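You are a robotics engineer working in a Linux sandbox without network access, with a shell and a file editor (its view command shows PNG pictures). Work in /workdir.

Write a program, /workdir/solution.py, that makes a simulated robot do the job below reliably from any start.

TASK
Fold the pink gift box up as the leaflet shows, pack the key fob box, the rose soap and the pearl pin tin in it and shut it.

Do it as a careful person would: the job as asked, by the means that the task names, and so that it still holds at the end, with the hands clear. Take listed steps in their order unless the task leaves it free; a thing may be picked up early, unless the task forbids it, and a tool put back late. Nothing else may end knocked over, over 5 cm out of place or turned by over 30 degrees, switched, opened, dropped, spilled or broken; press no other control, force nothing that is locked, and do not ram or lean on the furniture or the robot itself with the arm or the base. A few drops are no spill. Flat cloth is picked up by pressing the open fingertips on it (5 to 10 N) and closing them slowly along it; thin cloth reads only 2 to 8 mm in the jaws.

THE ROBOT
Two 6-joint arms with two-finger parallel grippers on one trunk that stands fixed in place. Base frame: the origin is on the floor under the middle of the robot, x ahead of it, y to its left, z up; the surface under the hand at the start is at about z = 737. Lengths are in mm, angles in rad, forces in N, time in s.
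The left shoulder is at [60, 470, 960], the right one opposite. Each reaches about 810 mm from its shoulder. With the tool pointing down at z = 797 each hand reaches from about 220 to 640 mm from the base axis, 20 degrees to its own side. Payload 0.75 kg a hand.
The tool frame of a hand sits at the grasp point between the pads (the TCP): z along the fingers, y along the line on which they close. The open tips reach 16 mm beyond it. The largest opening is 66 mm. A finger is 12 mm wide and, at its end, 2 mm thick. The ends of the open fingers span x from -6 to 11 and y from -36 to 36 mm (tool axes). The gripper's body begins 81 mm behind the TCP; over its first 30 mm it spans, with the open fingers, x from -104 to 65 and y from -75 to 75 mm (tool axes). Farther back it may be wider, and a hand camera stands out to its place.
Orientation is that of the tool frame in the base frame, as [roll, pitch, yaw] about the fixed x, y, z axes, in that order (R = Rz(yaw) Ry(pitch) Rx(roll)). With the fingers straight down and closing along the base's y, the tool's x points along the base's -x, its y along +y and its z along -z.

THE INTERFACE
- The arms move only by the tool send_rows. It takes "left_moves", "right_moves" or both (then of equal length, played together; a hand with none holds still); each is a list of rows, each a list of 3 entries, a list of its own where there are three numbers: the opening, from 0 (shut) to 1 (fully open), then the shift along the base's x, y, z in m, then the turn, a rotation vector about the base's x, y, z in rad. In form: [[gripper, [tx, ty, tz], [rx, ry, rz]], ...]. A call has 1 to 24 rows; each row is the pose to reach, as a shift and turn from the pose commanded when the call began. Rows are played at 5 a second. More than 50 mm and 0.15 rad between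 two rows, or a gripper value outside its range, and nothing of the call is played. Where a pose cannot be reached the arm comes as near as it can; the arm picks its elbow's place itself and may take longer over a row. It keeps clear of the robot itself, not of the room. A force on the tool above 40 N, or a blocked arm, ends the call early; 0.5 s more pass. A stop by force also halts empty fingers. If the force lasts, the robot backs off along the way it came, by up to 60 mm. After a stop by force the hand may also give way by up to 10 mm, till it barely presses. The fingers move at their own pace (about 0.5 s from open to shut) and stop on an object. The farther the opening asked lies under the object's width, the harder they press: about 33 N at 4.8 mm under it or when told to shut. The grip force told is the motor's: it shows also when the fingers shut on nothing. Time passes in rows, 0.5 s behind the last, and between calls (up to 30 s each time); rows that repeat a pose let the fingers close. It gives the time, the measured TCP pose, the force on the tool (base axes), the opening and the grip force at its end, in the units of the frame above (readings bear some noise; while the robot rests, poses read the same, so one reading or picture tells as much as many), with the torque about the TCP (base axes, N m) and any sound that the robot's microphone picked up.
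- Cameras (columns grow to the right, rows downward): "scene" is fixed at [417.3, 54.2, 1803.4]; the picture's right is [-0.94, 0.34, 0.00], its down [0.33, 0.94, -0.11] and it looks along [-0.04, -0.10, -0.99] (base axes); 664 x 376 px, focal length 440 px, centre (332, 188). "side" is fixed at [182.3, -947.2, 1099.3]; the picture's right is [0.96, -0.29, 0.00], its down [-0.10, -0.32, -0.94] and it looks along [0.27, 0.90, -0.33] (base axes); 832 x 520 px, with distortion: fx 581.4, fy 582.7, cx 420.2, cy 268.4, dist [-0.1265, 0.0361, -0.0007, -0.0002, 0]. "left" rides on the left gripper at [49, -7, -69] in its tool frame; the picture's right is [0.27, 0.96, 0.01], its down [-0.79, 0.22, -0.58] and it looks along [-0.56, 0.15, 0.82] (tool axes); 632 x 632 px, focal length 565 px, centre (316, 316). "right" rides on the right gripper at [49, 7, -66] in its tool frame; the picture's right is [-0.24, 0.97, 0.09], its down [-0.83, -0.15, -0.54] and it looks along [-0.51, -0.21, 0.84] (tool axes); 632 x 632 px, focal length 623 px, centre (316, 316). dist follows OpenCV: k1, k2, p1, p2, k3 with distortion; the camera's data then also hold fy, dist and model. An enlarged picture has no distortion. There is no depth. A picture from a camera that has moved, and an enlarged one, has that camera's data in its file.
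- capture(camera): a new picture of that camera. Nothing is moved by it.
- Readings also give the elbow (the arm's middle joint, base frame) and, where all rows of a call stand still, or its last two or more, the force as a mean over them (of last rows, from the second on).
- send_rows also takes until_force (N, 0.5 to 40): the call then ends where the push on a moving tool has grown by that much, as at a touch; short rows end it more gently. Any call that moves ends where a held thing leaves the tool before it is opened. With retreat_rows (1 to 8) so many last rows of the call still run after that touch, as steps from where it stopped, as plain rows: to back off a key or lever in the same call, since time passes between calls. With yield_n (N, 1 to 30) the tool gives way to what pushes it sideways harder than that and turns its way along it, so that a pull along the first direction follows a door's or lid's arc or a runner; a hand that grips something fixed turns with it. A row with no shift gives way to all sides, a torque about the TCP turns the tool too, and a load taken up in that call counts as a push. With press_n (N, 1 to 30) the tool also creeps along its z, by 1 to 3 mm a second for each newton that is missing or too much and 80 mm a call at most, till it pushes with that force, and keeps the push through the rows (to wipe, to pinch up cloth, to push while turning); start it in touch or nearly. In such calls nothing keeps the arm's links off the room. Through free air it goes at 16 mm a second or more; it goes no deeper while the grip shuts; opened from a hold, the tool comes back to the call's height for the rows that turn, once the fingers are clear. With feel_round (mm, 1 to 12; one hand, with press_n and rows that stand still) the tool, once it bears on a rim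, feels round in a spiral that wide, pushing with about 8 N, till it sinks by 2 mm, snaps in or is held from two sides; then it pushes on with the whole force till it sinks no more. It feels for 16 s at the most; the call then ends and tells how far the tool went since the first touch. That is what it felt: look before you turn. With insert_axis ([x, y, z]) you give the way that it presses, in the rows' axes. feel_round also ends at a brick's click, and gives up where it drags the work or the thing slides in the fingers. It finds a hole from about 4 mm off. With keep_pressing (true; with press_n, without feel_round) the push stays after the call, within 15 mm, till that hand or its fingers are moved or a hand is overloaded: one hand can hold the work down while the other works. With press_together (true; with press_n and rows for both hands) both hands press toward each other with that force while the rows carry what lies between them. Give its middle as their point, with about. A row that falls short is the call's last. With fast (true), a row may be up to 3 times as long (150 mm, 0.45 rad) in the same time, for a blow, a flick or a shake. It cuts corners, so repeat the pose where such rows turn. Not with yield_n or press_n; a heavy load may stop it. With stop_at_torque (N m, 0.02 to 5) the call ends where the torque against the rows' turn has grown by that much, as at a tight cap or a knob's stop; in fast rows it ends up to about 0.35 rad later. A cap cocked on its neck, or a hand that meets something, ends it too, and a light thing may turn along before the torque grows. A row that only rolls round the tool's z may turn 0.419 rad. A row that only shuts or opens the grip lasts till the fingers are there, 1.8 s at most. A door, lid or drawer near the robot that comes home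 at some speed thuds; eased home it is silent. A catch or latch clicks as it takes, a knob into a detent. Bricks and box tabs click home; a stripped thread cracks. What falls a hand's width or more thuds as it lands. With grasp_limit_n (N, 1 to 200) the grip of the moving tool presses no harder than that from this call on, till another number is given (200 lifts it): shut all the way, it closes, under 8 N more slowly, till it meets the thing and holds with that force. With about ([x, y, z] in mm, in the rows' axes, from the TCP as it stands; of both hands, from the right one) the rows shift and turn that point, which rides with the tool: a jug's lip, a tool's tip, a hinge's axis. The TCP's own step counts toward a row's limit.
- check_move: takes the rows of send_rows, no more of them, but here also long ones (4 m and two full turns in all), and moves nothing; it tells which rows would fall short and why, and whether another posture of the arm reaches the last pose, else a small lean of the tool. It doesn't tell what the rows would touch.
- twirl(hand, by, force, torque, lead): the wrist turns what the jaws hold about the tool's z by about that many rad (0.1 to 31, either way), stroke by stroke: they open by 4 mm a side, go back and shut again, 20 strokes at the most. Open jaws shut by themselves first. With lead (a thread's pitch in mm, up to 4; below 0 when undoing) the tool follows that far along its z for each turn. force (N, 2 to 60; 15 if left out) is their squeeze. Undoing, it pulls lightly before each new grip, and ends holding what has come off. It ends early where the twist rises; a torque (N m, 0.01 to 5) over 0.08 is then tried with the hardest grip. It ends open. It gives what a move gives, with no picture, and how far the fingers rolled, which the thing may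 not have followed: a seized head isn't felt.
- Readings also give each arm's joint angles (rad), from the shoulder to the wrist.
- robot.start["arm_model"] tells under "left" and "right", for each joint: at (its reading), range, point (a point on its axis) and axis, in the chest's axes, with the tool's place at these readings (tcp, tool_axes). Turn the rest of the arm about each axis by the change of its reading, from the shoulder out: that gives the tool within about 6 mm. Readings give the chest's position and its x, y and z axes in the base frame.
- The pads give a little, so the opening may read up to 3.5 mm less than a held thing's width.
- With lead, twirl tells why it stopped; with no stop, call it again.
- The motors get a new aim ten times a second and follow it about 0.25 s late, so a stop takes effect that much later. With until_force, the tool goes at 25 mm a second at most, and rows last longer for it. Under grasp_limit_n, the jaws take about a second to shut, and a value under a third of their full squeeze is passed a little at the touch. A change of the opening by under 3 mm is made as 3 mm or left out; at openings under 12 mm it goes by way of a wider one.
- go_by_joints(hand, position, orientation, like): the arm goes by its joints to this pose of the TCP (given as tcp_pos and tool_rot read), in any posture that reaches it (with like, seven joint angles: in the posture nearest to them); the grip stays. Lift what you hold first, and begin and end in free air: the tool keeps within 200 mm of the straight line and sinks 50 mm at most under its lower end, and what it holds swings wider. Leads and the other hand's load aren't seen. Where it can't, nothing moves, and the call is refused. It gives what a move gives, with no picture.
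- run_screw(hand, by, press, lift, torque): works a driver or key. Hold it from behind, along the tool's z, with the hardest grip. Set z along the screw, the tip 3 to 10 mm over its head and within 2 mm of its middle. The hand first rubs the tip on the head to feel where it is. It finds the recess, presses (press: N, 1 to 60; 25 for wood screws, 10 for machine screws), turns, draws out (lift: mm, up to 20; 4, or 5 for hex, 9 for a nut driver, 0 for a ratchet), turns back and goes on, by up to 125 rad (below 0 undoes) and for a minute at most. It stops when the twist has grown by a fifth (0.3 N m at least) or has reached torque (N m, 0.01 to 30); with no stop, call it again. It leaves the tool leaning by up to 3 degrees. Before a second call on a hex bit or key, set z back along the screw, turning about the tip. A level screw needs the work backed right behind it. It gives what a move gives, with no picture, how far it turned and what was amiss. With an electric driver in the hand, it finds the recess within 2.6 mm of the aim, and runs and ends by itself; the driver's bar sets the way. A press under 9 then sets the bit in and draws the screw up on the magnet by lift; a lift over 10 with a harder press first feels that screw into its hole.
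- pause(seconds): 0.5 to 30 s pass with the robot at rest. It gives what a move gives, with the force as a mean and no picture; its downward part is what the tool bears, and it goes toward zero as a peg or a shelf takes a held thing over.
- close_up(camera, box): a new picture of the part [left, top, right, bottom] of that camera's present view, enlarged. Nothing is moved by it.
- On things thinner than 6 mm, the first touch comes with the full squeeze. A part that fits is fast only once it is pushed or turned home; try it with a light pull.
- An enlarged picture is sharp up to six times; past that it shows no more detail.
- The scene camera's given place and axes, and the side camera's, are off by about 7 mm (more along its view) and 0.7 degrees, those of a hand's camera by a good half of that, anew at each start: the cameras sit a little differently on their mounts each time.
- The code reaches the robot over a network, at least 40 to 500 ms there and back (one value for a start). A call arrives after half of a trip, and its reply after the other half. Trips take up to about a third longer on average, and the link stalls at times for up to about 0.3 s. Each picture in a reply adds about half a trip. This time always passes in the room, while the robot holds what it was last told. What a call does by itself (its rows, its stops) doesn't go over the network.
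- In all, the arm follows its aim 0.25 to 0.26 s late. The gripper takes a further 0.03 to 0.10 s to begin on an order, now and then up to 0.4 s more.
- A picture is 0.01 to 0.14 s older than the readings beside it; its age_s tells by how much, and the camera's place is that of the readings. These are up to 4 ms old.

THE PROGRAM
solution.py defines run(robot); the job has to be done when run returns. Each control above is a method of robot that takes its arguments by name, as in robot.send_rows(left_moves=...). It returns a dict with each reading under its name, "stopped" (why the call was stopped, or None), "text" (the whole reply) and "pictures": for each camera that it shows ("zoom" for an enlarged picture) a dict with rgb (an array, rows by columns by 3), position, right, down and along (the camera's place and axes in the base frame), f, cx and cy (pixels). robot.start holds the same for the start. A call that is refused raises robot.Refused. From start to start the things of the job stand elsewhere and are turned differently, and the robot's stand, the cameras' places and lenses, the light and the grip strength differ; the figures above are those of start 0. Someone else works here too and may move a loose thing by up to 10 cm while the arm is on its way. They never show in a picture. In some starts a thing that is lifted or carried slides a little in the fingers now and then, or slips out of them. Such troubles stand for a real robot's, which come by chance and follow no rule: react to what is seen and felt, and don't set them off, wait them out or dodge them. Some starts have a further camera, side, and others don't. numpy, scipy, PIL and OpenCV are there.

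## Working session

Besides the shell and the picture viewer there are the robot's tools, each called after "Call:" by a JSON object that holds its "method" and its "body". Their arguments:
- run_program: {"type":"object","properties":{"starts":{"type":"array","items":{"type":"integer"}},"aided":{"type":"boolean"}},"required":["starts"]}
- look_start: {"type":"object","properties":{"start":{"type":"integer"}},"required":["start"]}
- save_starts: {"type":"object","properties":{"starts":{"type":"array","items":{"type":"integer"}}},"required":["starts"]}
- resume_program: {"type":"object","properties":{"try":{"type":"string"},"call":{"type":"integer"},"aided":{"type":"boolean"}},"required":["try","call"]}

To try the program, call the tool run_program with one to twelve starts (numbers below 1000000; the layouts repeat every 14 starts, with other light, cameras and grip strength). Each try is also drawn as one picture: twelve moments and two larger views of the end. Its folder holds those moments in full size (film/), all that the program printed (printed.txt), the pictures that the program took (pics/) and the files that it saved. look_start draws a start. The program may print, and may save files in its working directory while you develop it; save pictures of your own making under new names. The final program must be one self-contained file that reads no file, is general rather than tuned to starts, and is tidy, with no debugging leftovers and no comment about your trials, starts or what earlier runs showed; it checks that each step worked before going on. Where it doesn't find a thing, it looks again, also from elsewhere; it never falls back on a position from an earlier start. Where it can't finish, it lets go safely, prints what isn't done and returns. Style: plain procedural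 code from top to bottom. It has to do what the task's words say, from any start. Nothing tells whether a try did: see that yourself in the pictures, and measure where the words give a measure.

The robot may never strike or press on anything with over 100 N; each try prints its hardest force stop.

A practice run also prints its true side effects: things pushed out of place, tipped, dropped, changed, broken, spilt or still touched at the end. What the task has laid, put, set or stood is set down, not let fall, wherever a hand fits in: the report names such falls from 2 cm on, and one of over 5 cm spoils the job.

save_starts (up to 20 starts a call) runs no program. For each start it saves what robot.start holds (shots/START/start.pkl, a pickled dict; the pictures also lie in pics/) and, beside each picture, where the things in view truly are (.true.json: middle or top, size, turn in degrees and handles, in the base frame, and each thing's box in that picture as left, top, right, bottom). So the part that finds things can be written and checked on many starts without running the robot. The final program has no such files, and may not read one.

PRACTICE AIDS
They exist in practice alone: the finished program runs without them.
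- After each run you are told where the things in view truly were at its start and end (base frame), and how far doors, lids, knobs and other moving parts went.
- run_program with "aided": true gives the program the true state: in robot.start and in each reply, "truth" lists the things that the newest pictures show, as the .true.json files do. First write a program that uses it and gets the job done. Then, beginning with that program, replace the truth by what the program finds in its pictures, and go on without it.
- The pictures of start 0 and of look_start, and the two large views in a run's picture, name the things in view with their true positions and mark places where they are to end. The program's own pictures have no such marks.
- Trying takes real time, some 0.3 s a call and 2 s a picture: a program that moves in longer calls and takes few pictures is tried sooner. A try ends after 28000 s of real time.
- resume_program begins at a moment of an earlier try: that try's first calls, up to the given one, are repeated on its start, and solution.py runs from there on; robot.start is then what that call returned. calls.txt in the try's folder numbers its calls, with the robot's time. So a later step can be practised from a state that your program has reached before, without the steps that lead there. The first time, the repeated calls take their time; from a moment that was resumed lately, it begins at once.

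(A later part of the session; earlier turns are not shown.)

View /workdir/v/a.png

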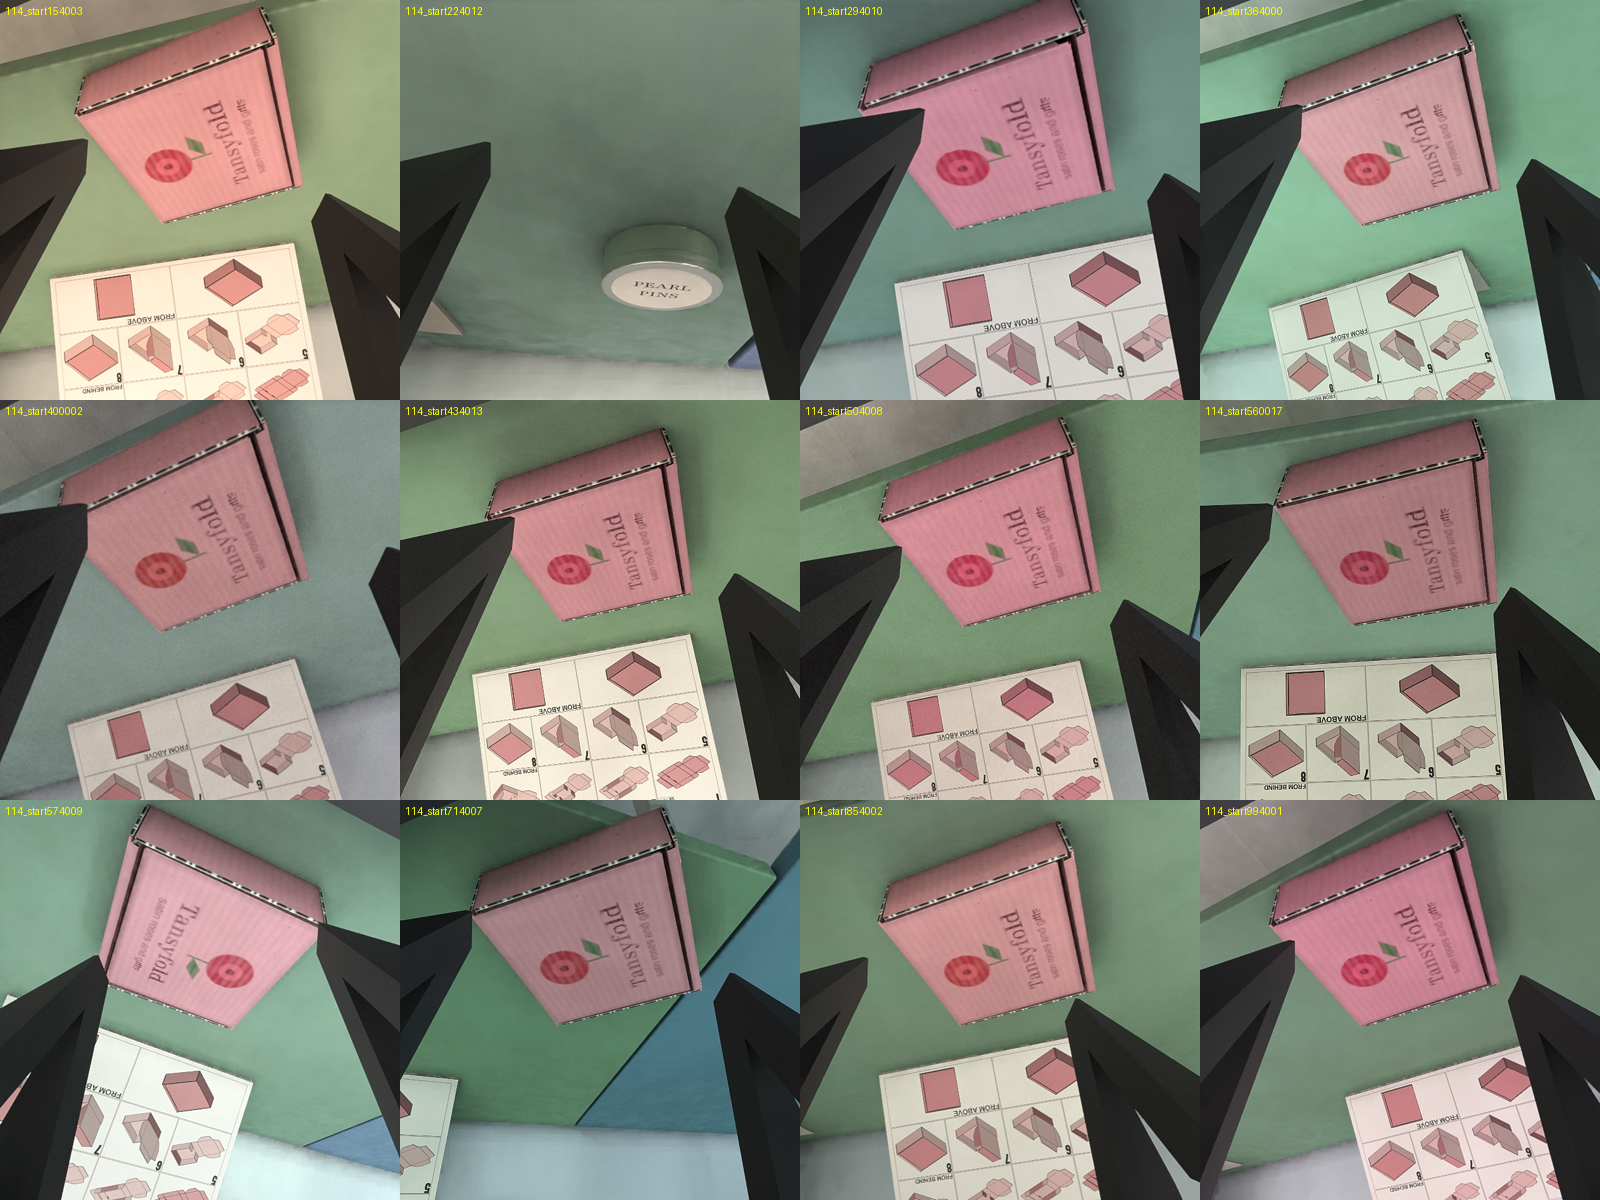

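```bash
cd /workdir && cat src/h_pack.py
```

```text
# ---------------------------------------------------------------- moving the gifts

# For each gift: its place in the box (toward the robot, toward the lid) and how it is turned there.
PLACES = {FOB: (-33, 2, 90), SOAP: (31, -24, 0), TIN: (32, 40, 90)}


def home(name):
    return at(PLACES[name][0] * near_side(), PLACES[name][1])


def list_obstacles(moved):
    """Note the axes and the extent of the box's panels and of the gifts that stay."""
    solids = folded(S['pose'], S['angle'])
    for name in set(GIFTS) - {moved}:
        R, half = turn(Z, S['gifts'][name]['yaw']), np.r_[np.divide(SIZES[name], 2), TALL]
        solids[name] = R, S['gifts'][name]['place'] + np.array([[R @ half, -R @ half]])
    S['bounds'] = {name: (R, (corners @ R).min((0, 1)), (corners @ R).max((0, 1))) for name, (R, corners) in solids.items()}


def room(tip, R, names=None):
    """How near a hand in this pose comes to the obstacles, or to those named."""
    points = tip + HULL @ R.T
    gaps = []
    for name in names or S['bounds']:
        axes, low, high = S['bounds'][name]
        gaps.append(np.maximum(0, np.maximum(low - points @ axes, points @ axes - high)))
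    return np.linalg.norm(gaps, axis=2).min()


def carry_path(h, name, first, stops):
    """Poses that take a gift through stops (x, y, spin), or None where the lid or the arm's reach forbids it.

    The gift stays low, rises only for the tray's walls, and leans only where the arm is stretched."""
    far = np.r_[0, np.cumsum(np.linalg.norm(np.diff(stops, axis=0), axis=1) + 1e-3)]
    path = []
    for d in np.linspace(0, far[-1], 4 + int(far[-1] / 25)):
        x, y, spin = [np.interp(d, far, values) for values in np.transpose(stops)]
        place, R = np.array([max(x, 195 + RADII[name]), y, S['pose'][2] + 36]), turn(Z, spin) @ first
        if S['angle']['front'] > 45 and np.linalg.norm(np.maximum(0, np.abs(in_box(place)[:2]) - 88)) < RADII[name] + 35:
            place[2] += 44
        beyond = np.linalg.norm(place - (WRIST + TIP[2]) * R[:, 2] - SHOULDER[h]) - 580
        lean = np.clip(beyond / 3.3, 0, min(d, far[-1] - d, 70) / 2)
        place, R = place + 0.6 * lean * Z, turn(cross(heading(h, place), Z), lean) @ R
        if strain(h, place, R) > 1.15 or room(place, R, ['lid', 'flap'] + WINGS) < 22:
            return None
        path.append((place, R))
    return path if np.abs(np.diff([tip_joints(h, *pose) for pose in path], axis=0)).max() < 1.5 else None


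def askew(gift, yaw):
    """By how many degrees a gift is turned from this yaw."""
    return 0 if gift['name'] == TIN else (gift['yaw'] - yaw + 90) % 180 - 90


def viewpoint(gift, R):
    """Where the fingertips are while the hand's camera looks at a gift."""
    return np.r_[(gift['place'] + 20 * R[:, 0] - 80 * R[:, 2])[:2], S['pose'][2] + 90]


def grips(gift, place, yaws):
    """Ways (cost, hand, axes, spin) to take a gift and lay it on a place at one of these yaws, the easiest first."""
    start, choices = gift['place'], []
    for h in HANDS:
        for yaw in np.arange(0, 360, 20) if gift['name'] == TIN else gift['yaw'] + np.array([0, 180]):
            for tilt in range(-40, 41, 10):
                first = frame(-Z, turn(Z, yaw) @ X) @ turn(Y, tilt)
                picking = max(strain(h, tip, first) for tip in (start + 5 * Z, start + 45 * Z, viewpoint(gift, first)))
                if picking > 1.15 or room(start + 4 * Z, first) < 1:
                    continue
                for spin in [(last - yaw) % 360 - back for last in yaws for back in (0, 360)]:
                    last = turn(Z, spin) @ first
                    worst = max(picking, *[strain(h, place + z * Z, last) for z in (5, 80)])
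                    rolls = np.degrees([tip_joints(h, start, first)[5], tip_joints(h, place, last)[5]])
                    if worst < 1.15 and abs(spin) < 200 and room(place + 4 * Z, last) > 1:
                        choices.append((2 * worst**2 + abs(tilt) / 60 + np.abs(rolls).max() / 570 + abs(spin) / 900, h, first, spin))
    return sorted(choices, key=lambda c: c[0])


def plan_carry(gift, place, yaws):
    """The hand and the path that take a gift to a place, straight or by a lane beside the lid, or None."""
    list_obstacles(gift['name'])
    straight = gift['place'][:2] + np.outer([0, 0.2, 0.85, 1], (place - gift['place'])[:2])
    lanes = [np.array([straight[0], (x, straight[1, 1]), (x, at(0, y)[1]), straight[3]]) for x in range(470, 600, 25) for y in (70, 20)]
    for _, h, first, spin in grips(gift, place, yaws)[:12]:
        for lane in [straight] + lanes:
            for share in ([0, 0.2, 0.85, 1], [0, 1, 1, 1], [0, 0, 0, 1]):
                if path := carry_path(h, gift['name'], first, np.c_[lane, spin * np.array(share)]):
                    return h, path
    return None


def still_there(h, gift, slack):
    """The gift as a hand's camera shows it, or None if that is not about where and how it lay."""
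    seen = spot_gift(hand_view(h), gift['name'], gift['place'], 30)
    gift_note(seen, gift)  # DEV
    if seen and np.linalg.norm(seen['place'] - gift['place']) < slack and abs(askew(seen, gift['yaw'])) < 15:
        return seen
    return None


def pick(h, gift, R):
    """Look at a gift from above and from close by, and take it if it still lies there. Tells whether the hand holds it."""
    hover(h, viewpoint(gift, R), R, 1, height=0)
    if not (seen := still_there(h, gift, 22)):
        return False
    tip, R = seen['place'] + (4 + 5 * abs(R[2, 0]) + CARD * in_tray(seen['place'])) * Z, turn(Z, askew(seen, gift['yaw'])) @ R
    move(h, to(tip + 28 * Z, R))
    move(h, tip + 23 * Z)
    if not still_there(h, seen, 14):
        return False
    push(h, tip, rest=2)
    if tip_now(h)[2] > tip[2] + 8:
        return False
    push(h, to(grip=0), rest=6, grasp_limit_n=14)
    tr('held' + G(h), h)  # DEV
    if abs(width(h) - TALL) < 8 and not in_tray(tip):  # it stands on its edge: tip it over, away from the box
        push(h, to(grip=0.5), to(), tip + 30 * Z, tip + 30 * Z + 45 * R[:, 1] * np.sign(R[:, 1] @ (tip - at(0, 0))))
        return False
    return abs(width(h) - SIZES[gift['name']][1]) < 9


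def laid(gift, path):
    """The gift as it lies after it is taken along a path."""
    return dict(gift, place=np.r_[path[-1][0][:2], S['pose'][2]], yaw=gift['yaw'] + np.degrees(rvec(path[-1][1] @ path[0][1].T)[2]))


def follow_box(path):
    """Look whether the box is still there. Gives the path, moved along with the box if it is not."""
    before, spots = S['pose'], [in_box(tip) for tip, _ in path]
    look()
    if np.linalg.norm(S['pose'] - before) < 12:
        S['pose'] = before
    return [(at(*spot), turn(Z, S['pose'][3] - before[3]) @ R) for spot, (_, R) in zip(spots, path)]


def carry(gift, h, path):
    """Take a gift along a path and set it down. Tells whether it has stayed in the fingers till then."""
    print('   carry', gift['name'], h, path[0][0][:2].round(), path[-1][0][:2].round(), 'tilt %.0f strain %.2f' % (np.degrees(np.arcsin(path[0][1][2, 0])), max(strain(h, *p) for p in path)))  # DEV
    if not pick(h, gift, path[0][1]):
        let_go(h, 1, 40)
        park(h)
        return False
    held, S['carrier'] = width(h), h
    move(h, *[to(*pose) for pose in path], speed=120)
    if in_tray(path[-1][0]) and S['clicks']:
        path = follow_box(path)
    place, R = path[-1]
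    if width(h) > held - 5:
        gift.update(laid(gift, path))
        move(h, to(place, R), gift['place'] + 32 * Z, speed=80)
    if kept := width(h) > held - 5:
        push(h, gift['place'] + (3 + 5 * abs(R[2, 0]) + CARD * in_tray(place)) * Z, to(force=-2 * Z), speed=30)
    tr('down' + G(h), h)  # DEV
    S['carrier'] = None
    push(h, to(grip=min(1, (held + 9) / OPENING)), rest=2)
    push(h, place, speed=100, grasp_limit_n=200)
    move(h, *[to(tip + 10 * Z, R) for tip, R in path[::-1]])
    park(h)
    return kept


def free_places(gift, outlines, near):
    """The best places on the bare table, clear of these outlines: near a point, easy to reach and in the open."""
    step, corner, radius = 4, np.array([150, -560]), RADII[gift['name']]
    picture = from_above(scene_view(), corner, (160, 280), step, S['pose'][2])
    red, light = tones(picture, S['table']['scene'])
    blue = cv2.blur(np.float32(tones(picture[..., ::-1], S['table']['scene'][::-1])[0] > 0.15), (15, 15))
    bare, clear = np.uint8((red < 0.07) & (light > -0.7) & (light < 0.2)), np.ones(red.shape, np.uint8)

    def cells(points):
        return ((points[..., :2] - corner) / step)[..., ::-1].round().astype(np.int32)
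    cv2.circle(bare, cells(gift['place']).tolist(), (radius + 12) // step, 1, -1)
    for outline in outlines:
        cv2.fillPoly(clear, [cells(outline)], 0)
    for name in set(GIFTS) - {gift['name']}:
        cv2.circle(clear, cells(S['gifts'][name]['place']).tolist(), (RADII[name] + 8) // step, 0, -1)
    low = 1 - cv2.morphologyEx(np.uint8((light > 0.2) & (red < 0.3)), cv2.MORPH_OPEN, disc(4)) * clear
    gaps = [step * np.minimum(cv2.distanceTransform(mask, cv2.DIST_L2, 5), 250) - radius for mask in (cv2.medianBlur(bare, 3), clear, low | bare)]
    choices = []
    for i, j in 3 * np.argwhere(((gaps[0] > 8) & (gaps[1] > 14))[::3, ::3]):
        place = np.r_[corner + [step * i, step * j], S['pose'][2]]
        reach = min(np.linalg.norm((place - SHOULDER[h])[:2]) for h in HANDS)
        dislike = 3 * max(0, reach - 500) + 6 * max(0, 115 - radius - gaps[2][i, j]) + 150 * blue[i, j]
        if place[0] > 300 and np.linalg.norm(place - gift['place']) > 25:
            choices.append((np.linalg.norm(place[:2] - near[:2]) + dislike, place))
    places = []
    for _, place in sorted(choices, key=lambda c: c[0]):
        if len(places) < 8 and all(np.linalg.norm(place - p) > 30 for p in places):
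            places.append(place)
    return places


def plan_aside(gift, places, suits):
    """The hand and the path that take a gift to the first of these places where it then suits, or None."""
    for place in places:
        if plan := plan_carry(gift, place, gift['yaw'] + np.arange(0, 360, 30)):
            if suits(laid(gift, plan[1])):
                return plan
    return None


def drag_gift(gift, place):
    """Slide a gift some way toward a place by pressing on its top. One that lies far out is hooked and drawn nearer."""
    tip, step = gift['place'] + (TALL + 2) * Z, place - gift['place']
    step = step * min(1, 110 / np.linalg.norm(step))
    h = min(HANDS, key=lambda h: np.linalg.norm(tip - SHOULDER[h]))
    if np.linalg.norm((tip - SHOULDER[h])[:2]) > 560:
        tip, step = gift['place'] + (RADII[gift['name']] + 12) * heading(h, tip) + 12 * Z, -58 * heading(h, tip)
    choices = [frame(-Z, turn(Z, yaw) @ step) @ turn(Y, tilt) for yaw in (0, 180, 45, 135, 225, 315, 90, 270) for tilt in range(-50, 41, 10)]
    R = min(choices, key=lambda R: max(strain(h, tip + d, R) for d in (0, 75 * Z, step))**2 + abs(R[2, 0]) + 5 * (room(tip, R) < 1))
    print('   DRAG', gift['name'], h, tip, step, R[2, 0], strain(h, tip, R))  # DEV
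    hover(h, tip, R, 0.3, height=0)
    move(h, tip + 12 * Z)
    push(h, tip, to(force=-6 * Z), to(tip + step, force=-6 * Z), rest=2)
    push(h, tip_now(h))
    tr('dragged', h)  # DEV
    let_go(h, 0.3)
    park(h)


def set_aside(gifts, outlines, suits=bool):
    """Take the first gift that allows it to a free place that suits, or to where the other hand can take it there.

    If none does, one is slid. The box lies in the first of the outlines now."""
    for gift in gifts:
        free = free_places(gift, outlines, gift['place'])
        require(free, 'there is no room to set the %s aside' % gift['name'])
        plan = plan_aside(gift, free, suits)
        plan = plan or plan_aside(gift, free_places(gift, outlines[:1], (400, 0)), lambda moved: plan_aside(moved, free[:2], suits))
        if plan:
            return carry(gift, *plan)
    drag_gift(gift, free[0])


def clear_room(poses):
    """Set those gifts aside that lie where the blank is to be slid and folded."""
    outlines = [np.float32(at(*BLANK.T, pose=pose)[:, :2]) for pose in poses]

    def depth(gift):
        return RADII[gift['name']] + max(cv2.pointPolygonTest(outline, gift['place'][:2].tolist(), True) for outline in outlines)
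    for _ in range(8):
        in_the_way = [gift for gift in map(find_gift, GIFTS) if depth(gift) > 0]
        if not in_the_way:
            return
        set_aside(sorted(in_the_way, key=depth), outlines)
    raise RuntimeError('the gifts are still in the way')


def card_seen(place, breadth):
    """How much of a square about a place in the box shows the scene camera bare card."""
    view = scene_view([at(0, 0) + 120 * d for d in (X, -X, Y, -Y)])
    return sample(card_cues(view)[0], project(view, place + GRID @ [X, Y] * breadth / 128 + TALL * Z)).mean()


def at_home(gift):
    return np.linalg.norm(gift['place'] - home(gift['name'])) < 12 and abs(askew(gift, S['pose'][3] + PLACES[gift['name']][2])) < 12


def plan_packing(gift):
    return plan_carry(gift, home(gift['name']), S['pose'][3] + PLACES[gift['name']][2] + np.array([0, 180]))


def pack(name):
    """Put a gift at its place in the box, by way of a handier place on the table if need be."""
    set_down = False
    for tries in range(6):
        look()
        if np.linalg.norm((S['pose'] - station(356, 0)) * [1, 0.5, 0, 2]) > 32:
            place_tray()
        for other in GIFTS[:GIFTS.index(name)]:
            S['gifts'][other]['place'] = at(*S['gifts'][other]['packed'])
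        gift = S['gifts'][name]
        if not (set_down and at_home(gift) and card_seen(home(name), 32) < 0.45):
            gift = find_gift(name)
        plan = None if set_down and at_home(gift) else plan_packing(gift)
        if in_tray(gift['place']) and (tries > 2 or not plan):
            gift['packed'] = tuple(in_box(gift['place']))
            return
        if plan:
            set_down = carry(gift, *plan)
        else:
            set_aside([gift], [at(*np.transpose(strip(150, -150, 260)))], plan_packing)
    raise RuntimeError('the %s is not in the box' % name)
```

```bash
cd /workdir && cat src/b_arm.py
```

```text
# ---------------------------------------------------------------- the arms

MIRROR = {'left': -1.0, 'right': 1.0}
SHOULDER = {'left': np.array([60.0, 470.0, 960.0]), 'right': np.array([60.0, -470.0, 960.0])}
UPPER, BEND, FORE, WRIST = 305.85, 0.1960, 300.0, 199.8
FLANGE = np.array([[0.0, 0.0, 1.0], [0.0, 1.0, 0.0], [-1.0, 0.0, 0.0]])
TIP = np.array([3.0, 0.0, 15.0])  # middle of the fingers' ends, in tool axes
OPENING = 66.0
# How far friction lets each joint trail its command, and how far it sags per N m.
SLACK = np.radians([0.13, 0.72, 0.38, 0.14, 0.18, 0.15])
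SAG = np.radians([0.0, 0.125, 0.14, 0.6, 0.28, 2.0])
STIFFNESS = np.array([100.0, 265.0, 227.0, 78.0, 37.0, 10.4])  # N m per rad
# Points on the outside of a hand, from its fingertips in the tool's axes: fingers, rail, cameras, wrist.
HULL = np.array([(x, side * (28 + 0.4 * d), -d) for d in range(6, 96, 6) for x in (5 + 0.18 * d, -5 - 0.42 * d) for side in (1, -1)] +
                [(x, y, -d) for x in (-35, 25) for y in range(-75, 76, 25) for d in (95, 125)] +
                [(x, y, -d) for x, d in ((62, 85), (62, 105), (-65, 110), (-95, 110), (-120, 125), (-120, 155)) for y in (-25, 0, 25)] +
                [(x, y, -d) for x in (-40, 30) for y in (-35, 35) for d in (160, 200, 240)])


def fk(h, q):
    """TCP and tool axes for six joint angles."""
    R = rot(MIRROR[h] * q[0] * Z)
    p = SHOULDER[h] + R @ rot((q[1] + BEND) * Y)[:, 2] * UPPER
    R = R @ rot((q[1] + q[2] - np.pi / 2) * Y)
    p = p + R[:, 0] * FORE
    R = R @ rot(MIRROR[h] * q[3] * X) @ rot(q[4] * Y) @ rot(MIRROR[h] * q[5] * X)
    return p + R[:, 0] * WRIST, R @ FLANGE


def ik(h, p, R):
    """Joint angles, elbow up, for a pose of the TCP."""
    m = MIRROR[h]
    w = p - WRIST * R[:, 2] - SHOULDER[h]
    d = np.clip(np.linalg.norm(w), 50, UPPER + FORE - 0.01)
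    yaw = np.arctan2(w[1], w[0])
    lean = np.arctan2(np.hypot(w[0], w[1]), w[2]) - np.arccos((UPPER**2 + d**2 - FORE**2) / (2 * UPPER * d)) - BEND
    elbow = np.pi - np.arccos((UPPER**2 + FORE**2 - d**2) / (2 * UPPER * FORE)) + BEND
    M = (rot(yaw * Z) @ rot((lean + elbow - np.pi / 2) * Y)).T @ R @ FLANGE.T
    return np.array([m * yaw, lean, elbow, m * np.arctan2(M[1, 0], -M[2, 0]),
                     np.arccos(np.clip(M[0, 0], -1, 1)), m * np.arctan2(M[0, 1], M[0, 2])])


def sag(h, q):
    """How far the arm's weight turns each joint past its command."""
    def energy(q):
        p, R = fk(h, q)
        return 9.81e-3 * (1.35 * p[2] - 193.4 * R[2, 2] - 9 * R[2, 0] + 260 * np.cos(q[1] + BEND))
    here = energy(q)
    return SAG * np.array([0.0] + [(here - energy(q + 1e-4 * e)) / 1e-4 for e in np.eye(6)[1:]])


def read_pose(h, reply=None):
    reply = reply or S['reply']
    return np.array(reply[h + '_tcp_pos'], float), Rotation.from_euler('xyz', reply[h + '_tool_rot']).as_matrix()


def tip_pose(h, q):
    """True place of the fingertips, and the tool's axes, at these joint readings."""
    p, R = fk(h, q + S['offset'][h])
    return p + R @ TIP, R


def tip_joints(h, tip, R, force=None):
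    """Joint readings for a fingertip pose; with a force, the aim that makes the tips press so there."""
    q = ik(h, tip - R @ TIP, R) - S['offset'][h]
    if force is None or not np.any(force):
        return q
    here = tip_pose(h, q)[0]
    levers = np.array([tip_pose(h, q + 1e-4 * e)[0] - here for e in np.eye(6)]) * 10
    return q + levers @ force / STIFFNESS


def tip_now(h):
    return tip_pose(h, ik(h, *read_pose(h)))[0]


def aim(h):
    """The fingertip pose that the hand was last sent to."""
    return S['goal'][h][:2]


def take_over(h):
    """Make the hand's present pose the one that further moves begin from."""
    q = ik(h, *read_pose(h))
    S['aim'][h] = S['rest'][h] = q
    S['drag'][h], S['bias'][h], S['free bias'][h] = np.zeros((3, 6))
    S['command'][h] = fk(h, q - 0.5 * sag(h, q))
    S['goal'][h] = tip_pose(h, q) + (np.zeros(3),)


def begin(robot):
    S.clear()
    S.update(robot=robot, reply=robot.start, aim={}, rest={}, goal={}, drag={}, bias={}, command={}, mount={}, fingers={},
             offset={h: np.zeros(6) for h in HANDS}, grip={h: 1.0 for h in HANDS})
    S.update({'free bias': {}}, scene=np.zeros(6), whole=view_of(robot.start, 'scene'), table={}, gifts={},
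             clicks=0, carrier=None, swung=False, angle=dict.fromkeys(PANELS, 0.0))
    for h in HANDS:
        take_over(h)


def commands(h, path):
    """Poses to command so that the soft joints follow the path of (joints, grip, whether it bears down)."""
    out = []
    for q, grip, load in path:
        S['drag'][h] = np.clip(S['drag'][h] + (q - S['aim'][h]) / 6e-4, -1, 1)
        if load:
            S['drag'][h][1] = 1
        S['aim'][h], S['grip'][h] = q, grip
        out.append(fk(h, q - sag(h, q) + SLACK * S['drag'][h] - S['bias'][h]) + (grip,))
    return out


def split_long_rows(poses, longest=48):
    """Put rows in between wherever a step is longer than the robot takes."""
    last = dict(S['command'])
    out = {h: [] for h in poses}
    for row in zip(*poses.values()):
        steps = [(p - last[h][0], rvec(R @ last[h][1].T)) for h, (p, R, _) in zip(poses, row)]
        n = 1 + int(max(max(np.linalg.norm(d) / longest, np.linalg.norm(w) / 0.145) for d, w in steps))
        for h, (p, R, grip), (d, w) in zip(poses, row, steps):
            out[h] += [(last[h][0] + d * k / n, rot(w * k / n) @ last[h][1], grip) for k in range(1, n + 1)]
            last[h] = p, R
    return out


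def send(poses, **options):
    """One call of rows to these poses."""
    for h, part in poses.items():
        p0, R0 = S['command'][h]
        options[h + '_moves'] = [[float(g), ((p - p0) / 1000).tolist(), rvec(R @ R0.T).tolist()] for p, R, g in part]
        S['command'][h] = part[-1][:2]
    S['reply'] = S['robot'].send_rows(**options)
    S['clicks'] += S['reply']['text'].count('click')


def learn_miss(h):
    """Correct further commands by the hand's present miss. A joint that has not stirred takes up its slack first."""
    q, drag = ik(h, *read_pose(h)), S['drag'][h]
    miss = 0.8 * (q - S['aim'][h])
    S['drag'][h] = np.where(np.abs(q - S['rest'][h]) < 8e-4, np.clip(drag - miss / SLACK, -1, 1), drag)
    S['bias'][h], S['rest'][h] = S['bias'][h] + miss + SLACK * (S['drag'][h] - drag), q


def drive(paths, exact, rest=1, **options):
    """Play paths of the hands. The miss of the hands named in exact is learnt at the end.

    After a stop, a hand that only held on takes up its hold again; a stop of a moving hand is an error."""
    n = max(len(path) for path in paths.values()) + rest
    poses = split_long_rows({h: commands(h, (path + path[-1:] * n)[:n]) for h, path in paths.items()})
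    stops = 0
    while any(poses.values()):
        send({h: poses[h][:20] for h in poses}, **options)
        done, stopped = 20, S['reply']['stopped'] or ''
        short = [float(mm) + 50 * float(rad) for mm, rad in re.findall(r'short by ([\d.]+) mm and ([\d.]+)', S['reply']['text'])]
        if stopped:
            done, stops = int(re.search(r'row (\d+)', stopped + 'row 20')[1]), stops + 1
            idle = {h: [S['command'][h] + (S['grip'][h],)] for h in HANDS if h not in poses}
            S['command'] = {h: read_pose(h) for h in HANDS}
            if idle:
                send(split_long_rows(idle, 8))
        if stops > 2 or max(short, default=0) > 6 or 'left the tool' not in stopped and any(h + ' hand' in stopped for h in poses):
            for h in poses:
                take_over(h)
            raise RuntimeError(stopped or 'a pose is out of reach')
        poses = split_long_rows({h: poses[h][done:] for h in poses})
    for h in exact:
        learn_miss(h)


def to(tip=None, axes=None, grip=None, force=(0, 0, 0)):
    """A way point; what is left out stays as it is, but for the force."""
    return tip, axes, grip, np.array(force, float)


def line(h, points, speed):
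    """Path of (joints, grip) along straight lines through way points, or through places of the tips."""
    (p0, R0, f0), grip = S['goal'][h], S['grip'][h]
    path = []
    for point in points:
        p, R, g, f = point if isinstance(point, tuple) else to(point)
        p, R, grip = p0 if p is None else p, R0 if R is None else R, grip if g is None else g
        w = rvec(R @ R0.T)
        n = 1 + int(max(np.linalg.norm(p - p0) * 5 / speed, np.linalg.norm(w) / 0.13, np.linalg.norm(f - f0) / 6))
        for t in np.arange(1, n + 1) / n:
            path.append((tip_joints(h, p0 + (p - p0) * t, rot(w * t) @ R0, f0 + (f - f0) * t), grip, f[2] < 0))
        p0, R0, f0 = S['goal'][h] = p, R, f
    return path


def move(h, *points, speed=160):
    """Move a hand through the air."""
    drive({h: line(h, points, speed)}, [h], rest=2)
    S['free bias'][h] = S['bias'][h]


def insist(h, *points, speed=50):
    """Move a hand against a resistance: what it falls short by is added to its next move."""
    drive({h: line(h, points, speed)}, [h], rest=2)


def push(h, *points, speed=50, **options):
    """Move a hand that is, or comes, in touch with something."""
    drive({h: line(h, points, speed)}, [], **options)


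def effort(h):
    """The force at the fingertips that the learnt miss stands for."""
    q = S['aim'][h]
    levers = np.array([tip_pose(h, q + 1e-4 * e)[0] - tip_pose(h, q)[0] for e in np.eye(6)]) * 10
    return np.linalg.lstsq(levers, -S['bias'][h] * STIFFNESS, rcond=None)[0]


def relax(h):
    """Forget the miss that a hand has learnt while it pushed on something."""
    S['bias'][h] = S['free bias'][h]


def swing(goals, grip=None):
    """Take hands by their joints to poses (tip, axes) in the free air, where their readings tell what is commanded."""
    paths = {}
    for h, (tip, R) in goals.items():
        q0, q1 = S['aim'][h], tip_joints(h, tip, R)
        n = 2 + int(max(np.linalg.norm(tip - aim(h)[0]) / 38, np.abs(q1 - q0).max() / 0.12))
        paths[h] = [(q0 + (q1 - q0) * k / n, S['grip'][h] if grip is None else grip, False) for k in range(1, n + 1)]
        S['goal'][h] = tip, R, np.zeros(3)
    drive(paths, [], rest=3)
    for h in goals:
        q = S['rest'][h] = ik(h, *read_pose(h))
        was = S['command'][h]  # DEV
        S['command'][h] = fk(h, q - sag(h, q) + SLACK * S['drag'][h])
        S.setdefault('anchors', []).append(np.r_[S['robot'].n, h == 'left', S['command'][h][0] - was[0], np.degrees(rvec(S['command'][h][1] @ was[1].T))])  # DEV
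        S['bias'][h] = S['free bias'][h] = np.zeros(6)


def heading(h, p):
    """Level direction from a shoulder to a point."""
    return unit((p - SHOULDER[h]) * [1, 1, 0])


def park(*hands):
    """Take hands up and aside, out of the scene camera's view of the work."""
    places = {h: SHOULDER[h] + [230, -150 * MIRROR[h], 90] for h in hands}
    swing({h: (p, frame(-Z, -heading(h, p))) for h, p in places.items()})


def strain(h, tip, R):
    """0 for a pose that the arm takes with ease, over 1 for one that it should not be sent to."""
    joints = tip_joints(h, tip, R)
    q, (p, axes) = np.degrees(joints), fk(h, joints)
    x, _, z = (p + (TIP + HULL) @ axes.T).T
    to_base = np.hypot(np.maximum(0, x - 180), np.maximum(0, np.abs(z - 811) - 22)).min()
    return max(0, (22 - to_base) / 9, (75 - q[2]) / 40, (q[2] - 150) / 18, (q[1] - 48) / 19, (40 - q[4]) / 24, (q[4] - 105) / 16,
               (abs(q[3]) - 90) / 50, (abs(q[5]) - 145) / 24)


def easiest(h, poses, tilts=range(-25, 26, 5), liked=0):
    """The turn of the tool, by half a roll or about its closing line, with which these poses are the easiest."""
    choices = []
    for roll in (0, 180):
        for tilt in tilts:
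            change = turn(Y, tilt) @ turn(Z, roll)
            rolls = [tip_joints(h, p, R @ change)[5] for p, R in poses]
            worst = max(strain(h, p, R @ change) for p, R in poses) + 5 * (np.abs(np.diff(rolls + rolls[-1:])).max() > np.pi)
            choices.append((2 * worst**2 + abs(tilt - liked) / 60 + np.abs(rolls).mean() / 10, change))
    return min(choices, key=lambda c: c[0])[1]


def together(speed=50, exact=(), **points):
    """Move both hands at once, each through its own way points, so that they end together."""
    paths = {h: line(h, points[h], speed) for h in points}
    n = max(len(path) for path in paths.values())
    drive({h: [path[k * len(path) // n] for k in range(n)] for h, path in paths.items()}, exact, rest=1 + bool(exact))
```

```bash
cd /workdir && cat src/a_head.py src/h_gift.py src/j_run.py; cat runs/114_start224012/printed.txt; ls runs/114_start224012 runs/114_start224012/pics | head -150 | tr '\n' ' '
```

```text
"""Fold the pink mailer box, pack the three gifts and shut it."""
import re

import cv2
import numpy as np
from scipy.optimize import least_squares
from scipy.spatial.transform import Rotation

HANDS = ('left', 'right')
OTHER = {'left': 'right', 'right': 'left'}
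X, Y, Z = np.eye(3)
TABLE = 737.0  # rough height of the table; the calibration finds the true one

# What the program knows at the moment: readings, commands, calibration, box.
S = {}


def require(good, trouble):
    if not good:
        raise RuntimeError(trouble)


# ---------------------------------------------------------------- geometry

def unit(v):
    return np.asarray(v, float) / np.linalg.norm(v)


def rot(v):
    return cv2.Rodrigues(np.asarray(v, float))[0]


def rvec(R):
    return Rotation.from_matrix(R).as_rotvec()


def turn(axis, degrees):
    return rot(np.radians(degrees) * np.asarray(axis, float))


def cross(a, b):
    return np.array([a[1] * b[2] - a[2] * b[1], a[2] * b[0] - a[0] * b[2], a[0] * b[1] - a[1] * b[0]])


def frame(z, x):
    """Tool axes with the fingers along z and the tool's x as near to x as can be."""
    z = unit(z)
    x = unit(x - z * (z @ x))
    return np.column_stack([x, cross(z, x), z])



# ---------------------------------------------------------------- finding the gifts

FOB, SOAP, TIN = GIFTS = ('key fob box', 'rose soap', 'pearl pin tin')
SIZES = {FOB: (86, 46), SOAP: (71, 46), TIN: (54, 54)}
RADII = {FOB: 50, SOAP: 43, TIN: 29}
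LIKENESS = {FOB: 0.5, SOAP: 0.2, TIN: 0.5}
TALL = 19
GRID = np.dstack(np.mgrid[-64:65:2, -64:65:2])


def tones(picture, table):
    """Redness and lightness of each pixel, next to the green table's."""
    ratio = np.log((picture + 8) / (table + 8)).astype(np.float32)
    return ratio[..., 0] - ratio[..., 1], ratio[..., 1]


def patch(name, yaw, longer=0, wider=0, x=0, y=0):
    """A gift's shape from above, at 2 mm a pixel, made longer and wider by so much."""
    u, v = np.moveaxis((GRID - [x, y]) @ turn(Z, yaw)[:2, :2], 2, 0)
    length, breadth = np.add(SIZES[name], (longer, wider)) / 2
    inside = (1 - np.hypot(u / length, v / breadth)) * length if name == TIN else np.minimum(length - np.abs(u), breadth - np.abs(v))
    return np.clip(inside / 2 + 0.5, 0, 1).astype(np.float32)


def spot_gift(view, name, middle, reach, taken=()):
    """The best likeness of a gift within reach of a point and away from the taken places, or None.

    At a point above the table, the gift is taken to rest on those that are packed."""
    corner, level, heaped = middle[:2] - reach - 64, middle[2] + 0.6 * TALL, middle[2] > S['pose'][2] + 5
    shown = dict(view, rgb=view['rgb'] * (1 - view['hidden'][..., None]))
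    picture = from_above(shown, corner - 0.5, 2 * np.add(reach, (65, 65)), 1, level)
    seen = cv2.erode(np.float32(picture.max(2) > 0), disc(5))
    for gift in S['gifts'].values():
        if gift.get('packed') and not (heaped and gift['name'] == FOB):
            outline = cv2.boxPoints((gift['place'][:2] - corner, np.add(SIZES[gift['name']], 10.0 - 6 * heaped), gift['yaw']))
            cv2.fillConvexPoly(seen, outline[:, ::-1].round().astype(np.int32), 0)
    seen = seen[::2, ::2]
    red, light = tones(cv2.resize(picture, None, fx=0.5, fy=0.5, interpolation=cv2.INTER_AREA), S['table'][view['camera']])
    rosy, ground = np.clip(3.5 * red - 1.3, 0, 1) * seen, np.clip(1.8 - 12 * red, 0, 1) * seen
    shade = 0.08 - min(0, np.median(np.r_[0, light[ground > 0.9]])) if view['camera'] in HANDS else 0  # it is darker under a hand
    bright = np.clip(6 * (light + shade) - 0.1, 0, 1) * np.clip(12 * red - 0.4, 0, 1)
    own = seen * (np.clip(-0.7 - 2.5 * light, 0, 1) * (1 - rosy) * (1 - ground) if name == FOB else bright)
    card = from_above(dict(view, rgb=draw_box(view, S['pose'], S['angle'])), corner, red.shape, 2, level)
    card = (card > 0) * np.clip(8 * red - 3, 1 - seen, 1)
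    clutter = own + 0.3 * (1 - ground) * (1 - card)

    def mean(image, weights):
        return cv2.matchTemplate(image, weights / weights.sum(), cv2.TM_CCORR)
    choices = []
    for yaw in range(0, 1 if name == TIN else 180, 9):
        score = mean(own - rosy / 2, patch(name, yaw, -4, -4))
        if name == SOAP:  # face up it has rosy ends; face down it is plain, much like the tin
            core, ends = patch(name, yaw, -26, -6), patch(name, yaw, -3, -6) - patch(name, yaw, -15, -6)
            face_up = np.minimum(1.2 * mean(own, core), 1.5 * mean(rosy, ends)) - mean(rosy, core) / 2
            score = np.maximum(face_up, score - 0.4) if TIN in S['gifts'] else face_up
        score -= mean(clutter, patch(name, yaw, 28, 28) - patch(name, yaw, 14, 14))
        for place in taken:
            cv2.circle(score, ((place[:2] - corner - 64) / 2).astype(int).tolist()[::-1], 18, -1, -1)
        choices.append((score.max(), np.unravel_index(score.argmax(), score.shape), yaw))
    score, (i, j), yaw = max(choices, key=lambda c: c[0])
    if score < LIKENESS[name] * (0.4 if heaped else 0.5 if np.max(reach) > 20 else 1):
        print('   no', name, 'score %.2f' % score)  # DEV
        return None
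    card = np.maximum(card, cv2.morphologyEx(np.uint8(red > 0.4), cv2.MORPH_OPEN, disc(9)) * (1 - own))
    shape = (np.clip(16 * red - 1, 0, 1) * (1 - card))[i:i + 65, j:j + 65]
    fit = np.r_[yaw, 0, 0, 0, 0]
    if not heaped:
        fit = settle(lambda v: [2 * (patch(name, *v) - shape) * seen[i:i + 65, j:j + 65]], fit, np.full(5, 12), (3, 1.5))
    place = np.r_[corner + 64 + [2 * i, 2 * j] + fit[3:], middle[2]]
    sized = np.abs(fit[1 + in_tray(place, 65):3] - 2).max() < 14  # one that leans on a wall looks shorter
    return dict(name=name, place=place, yaw=fit[0], sized=sized, score=score, fit=fit)


def spot_closely(name, place, reach):
    """A gift near a place, as an enlarged picture shows it, or None."""
    return spot_gift(scene_view([place + (71 + reach) * d for d in (X, -X, Y, -Y)]), name, place, reach)


def likenesses(name):
    """Close looks at what may be a gift: where it last was, wherever a picture suggests it, and on top of the packed ones."""
    if name in S['gifts']:
        yield spot_closely(name, S['gifts'][name]['place'], 14)
    taken = [gift['place'] for other, gift in S['gifts'].items() if other != name]
    for view in search_views():
        wrong = []
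        while len(wrong) < 3 and (gift := spot_gift(view, name, np.r_[450, 0, S['pose'][2]], (320, 560), taken + wrong)):
            wrong.append(gift['place'])
            yield spot_closely(name, gift['place'], 14) if view['camera'] == 'scene' else gift
    if any(gift.get('packed') for gift in S['gifts'].values()):
        yield spot_closely(name, at(0, 0, 0.6 * TALL), 56)


def find_gift(name):
    """Look for a gift till a close picture bears it out."""
    for gift in likenesses(name):
        if gift and gift['sized']:
            gift_note(gift)  # DEV
            S['gifts'][name] = gift
            return gift
    raise RuntimeError('the %s is not to be found' % name)


# ---------------------------------------------------------------- the job

def survey():
    """Find the flat box, calibrate on it while it lies still, and find the gifts."""
    park(*HANDS)
    S.update(scene=np.zeros(6), offset={h: np.zeros(6) for h in HANDS}, mount={}, gifts={})
    pose, view = find_blank(TABLE)
    S['pose'], S['table']['scene'] = pose, table_colour(view['rgb'])
    calibrate(pose, view)
    x, f, n = S.pop('debug'); print(n, np.abs(f).max()); mark_truth()  # DEV
    pose = S['pose']
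    look()
    require(np.linalg.norm(S['pose'] - pose) < 6, 'the box has been moved')
    for name in (SOAP, TIN, FOB):
        find_gift(name)


def retire(h):
    """Set down or let go of whatever a hand holds, and park it. An empty hand next to the other one first draws aside."""
    take_over(h)
    tip, R = aim(h)
    if S['carrier'] == h:
        S['carrier'] = None
        push(h, np.r_[tip[:2], S['pose'][2] + 8], speed=30)
    elif (width(h) < 0.8 or squeeze(h) < 2) and tip[2] > TABLE + 40 and np.linalg.norm(tip - tip_now(OTHER[h])) < 140:
        push(h, tip + [0, -85 * MIRROR[h], 20], speed=100)
    tip = aim(h)[0]
    if tip[2] < TABLE + 280:
        push(h, to(grip=1), to(), to(), to(), tip - 45 * R[:, 2], grasp_limit_n=200)
        move(h, np.r_[aim(h)[0][:2] - 25 * heading(h, tip)[:2], max(tip[2] + 50, TABLE + 110)])
    park(h)


def withdraw():
    """Take both hands out of the way, the upper one first."""
    upper, lower = waiting = sorted(HANDS, key=lambda h: -tip_now(h)[2])
    for h in (upper, upper, upper, lower, upper, lower, lower):
        try:
            if h in waiting:
                retire(h)
                waiting.remove(h)
        except (RuntimeError, S['robot'].Refused) as trouble:
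            print('Withdrawing the %s hand: %s' % (h, trouble))


def attempt(label, job, *arguments):
    """Do one step of the job, beginning again from a fresh look where it fails. Tells whether it is done."""
    for _ in range(4):
        try:
            job(*arguments)
            return True
        except (RuntimeError, ValueError, cv2.error, S['robot'].Refused) as trouble:
            failure(trouble)  # DEV
            print('Could not %s: %s' % (label, trouble))
            withdraw()
    return False


STEPS = [('find the box and the gifts', survey), ('bring the box within reach', slide_blank),
         ('lift the sides', lift_sides), ('square the sides', square_sides), ('fold the ears in', fold_ears),
         ('lock the front wall', lock_front), ('crease the back wall, the wings and the flap', crease_lid),
         *[('pack the ' + name, pack, name) for name in GIFTS], ('shut the lid', shut_lid)]


def run(robot):
    begin(robot)
    for number, step in enumerate(STEPS):
        if not attempt(*step):
            print('Not done: ' + '; '.join(step[0] for step in STEPS[number:]))
            return
    print('The box is folded, packed and shut.')
Could not pack the pearl pin tin: a pose is out of reach
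Could not pack the pearl pin tin: a pose is out of reach
Could not pack the pearl pin tin: a pose is out of reach
Could not pack the pearl pin tin: a pose is out of reach
Not done: pack the pearl pin tin; shut the lid
runs/114_start224012: calls.txt film film.png pics printed.txt solution.py  runs/114_start224012/pics: 000_left.json 000_left.png 000_right.json 000_right.png 000_scene.json 000_scene.png 000_side.json 000_side.png 002_scene.json 002_scene.png 003_zoom.json 003_zoom.png 006_left.json 006_left.png 009_left.json 009_left.png 011_left.json 011_left.png 015_left.json 015_left.png 018_left.json 018_left.png 024_right.json 024_right.png 028_right.json 028_right.png 031_right.json 031_right.png 035_right.json 035_right.png 038_right.json 038_right.png 042_zoom.json 042_zoom.png 043_scene.json 043_scene.png 044_zoom.json 044_zoom.png 045_scene.json 045_scene.png 046_zoom.json 046_zoom.png 047_scene.json 047_scene.png 048_zoom.json 048_zoom.png 049_zoom.json 049_zoom.png 050_zoom.json 050_zoom.png 051_zoom.json 051_zoom.png 052_zoom.json 052_zoom.png 060_zoom.json 060_zoom.png 070_zoom.json 070_zoom.png 071_zoom.json 071_zoom.png 077_zoom.json 077_zoom.png 083_zoom.json 083_zoom.png 120_zoom.json 120_zoom.png 126_zoom.json 126_zoom.png 131_zoom.json 131_zoom.png 176_zoom.json 176_zoom.png 177_zoom.json 177_zoom.png 183_zoom.json 183_zoom.png 218_zoom.json 218_zoom.png 219_zoom.json 219_zoom.png 224_zoom.json 224_zoom.png 230_zoom.json 230_zoom.png 251_zoom.json 251_zoom.png 256_zoom.json 256_zoom.png 277_zoom.json 277_zoom.png 278_zoom.json 278_zoom.png 284_zoom.json 284_zoom.png 315_zoom.json 315_zoom.png 320_zoom.json 320_zoom.png 341_zoom.json 341_zoom.png 367_zoom.json 367_zoom.png 374_zoom.json 374_zoom.png 390_zoom.json 390_zoom.png 397_zoom.json 397_zoom.png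 411_zoom.json 411_zoom.png 426_zoom.json 426_zoom.png 436_zoom.json 436_zoom.png 443_zoom.json 443_zoom.png 446_zoom.json 446_zoom.png 447_zoom.json 447_zoom.png 449_left.json 449_left.png 452_left.json 452_left.png 457_zoom.json 457_zoom.png 465_zoom.json 465_zoom.png 466_zoom.json 466_zoom.png 467_zoom.json 467_zoom.png 468_zoom.json 468_zoom.png 471_left.json 471_left.png 474_left.json 474_left.png 478_zoom.json 478_zoom.png 486_zoom.json 
```

```bash
cd /workdir && ls runs/114_start224012/pics/*.png | tail -60 | xargs -n1 basename | tr '\n' ' '; sed -n '486,540p' runs/114_start224012/calls.txt | cut -c1-220; python3 - <<'E'
import cv2,glob,numpy as np
fs=sorted(glob.glob('/workdir/runs/114_start224012/pics/*scene.png'))
print(fs)
ims=[]
for f in fs[:1]+fs[4:9]:
    im=cv2.imread(f); cv2.putText(im,f[-13:],(5,20),0,0.6,(0,255,255),2); ims.append(im)
while len(ims)%2: ims.append(ims[-1]*0)
cv2.imwrite('/workdir/v/a.png',np.vstack([np.hstack(ims[i:i+2]) for i in range(0,len(ims),2)]))
E
```

```text
131_zoom.png 176_zoom.png 177_zoom.png 183_zoom.png 218_zoom.png 219_zoom.png 224_zoom.png 230_zoom.png 251_zoom.png 256_zoom.png 277_zoom.png 278_zoom.png 284_zoom.png 315_zoom.png 320_zoom.png 341_zoom.png 367_zoom.png 374_zoom.png 390_zoom.png 397_zoom.png 411_zoom.png 426_zoom.png 436_zoom.png 443_zoom.png 446_zoom.png 447_zoom.png 449_left.png 452_left.png 457_zoom.png 465_zoom.png 466_zoom.png 467_zoom.png 468_zoom.png 471_left.png 474_left.png 478_zoom.png 486_zoom.png 487_zoom.png 488_zoom.png 489_zoom.png 491_left.png 494_left.png 497_zoom.png 498_zoom.png 499_scene.png 500_zoom.png 501_scene.png 502_scene.png 510_zoom.png 511_zoom.png 512_scene.png 513_scene.png 519_zoom.png 520_zoom.png 521_scene.png 522_scene.png 531_zoom.png 532_zoom.png 533_scene.png 534_scene.png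 486 1016.2 s send_rows
487 1019.0 s send_rows
488 1020.3 s send_rows
489 1024.7 s send_rows
['/workdir/runs/114_start224012/pics/000_scene.png', '/workdir/runs/114_start224012/pics/002_scene.png', '/workdir/runs/114_start224012/pics/043_scene.png', '/workdir/runs/114_start224012/pics/045_scene.png', '/workdir/runs/114_start224012/pics/047_scene.png', '/workdir/runs/114_start224012/pics/499_scene.png', '/workdir/runs/114_start224012/pics/501_scene.png', '/workdir/runs/114_start224012/pics/502_scene.png', '/workdir/runs/114_start224012/pics/512_scene.png', '/workdir/runs/114_start224012/pics/513_scene.png', '/workdir/runs/114_start224012/pics/521_scene.png', '/workdir/runs/114_start224012/pics/522_scene.png', '/workdir/runs/114_start224012/pics/533_scene.png', '/workdir/runs/114_start224012/pics/534_scene.png']
```

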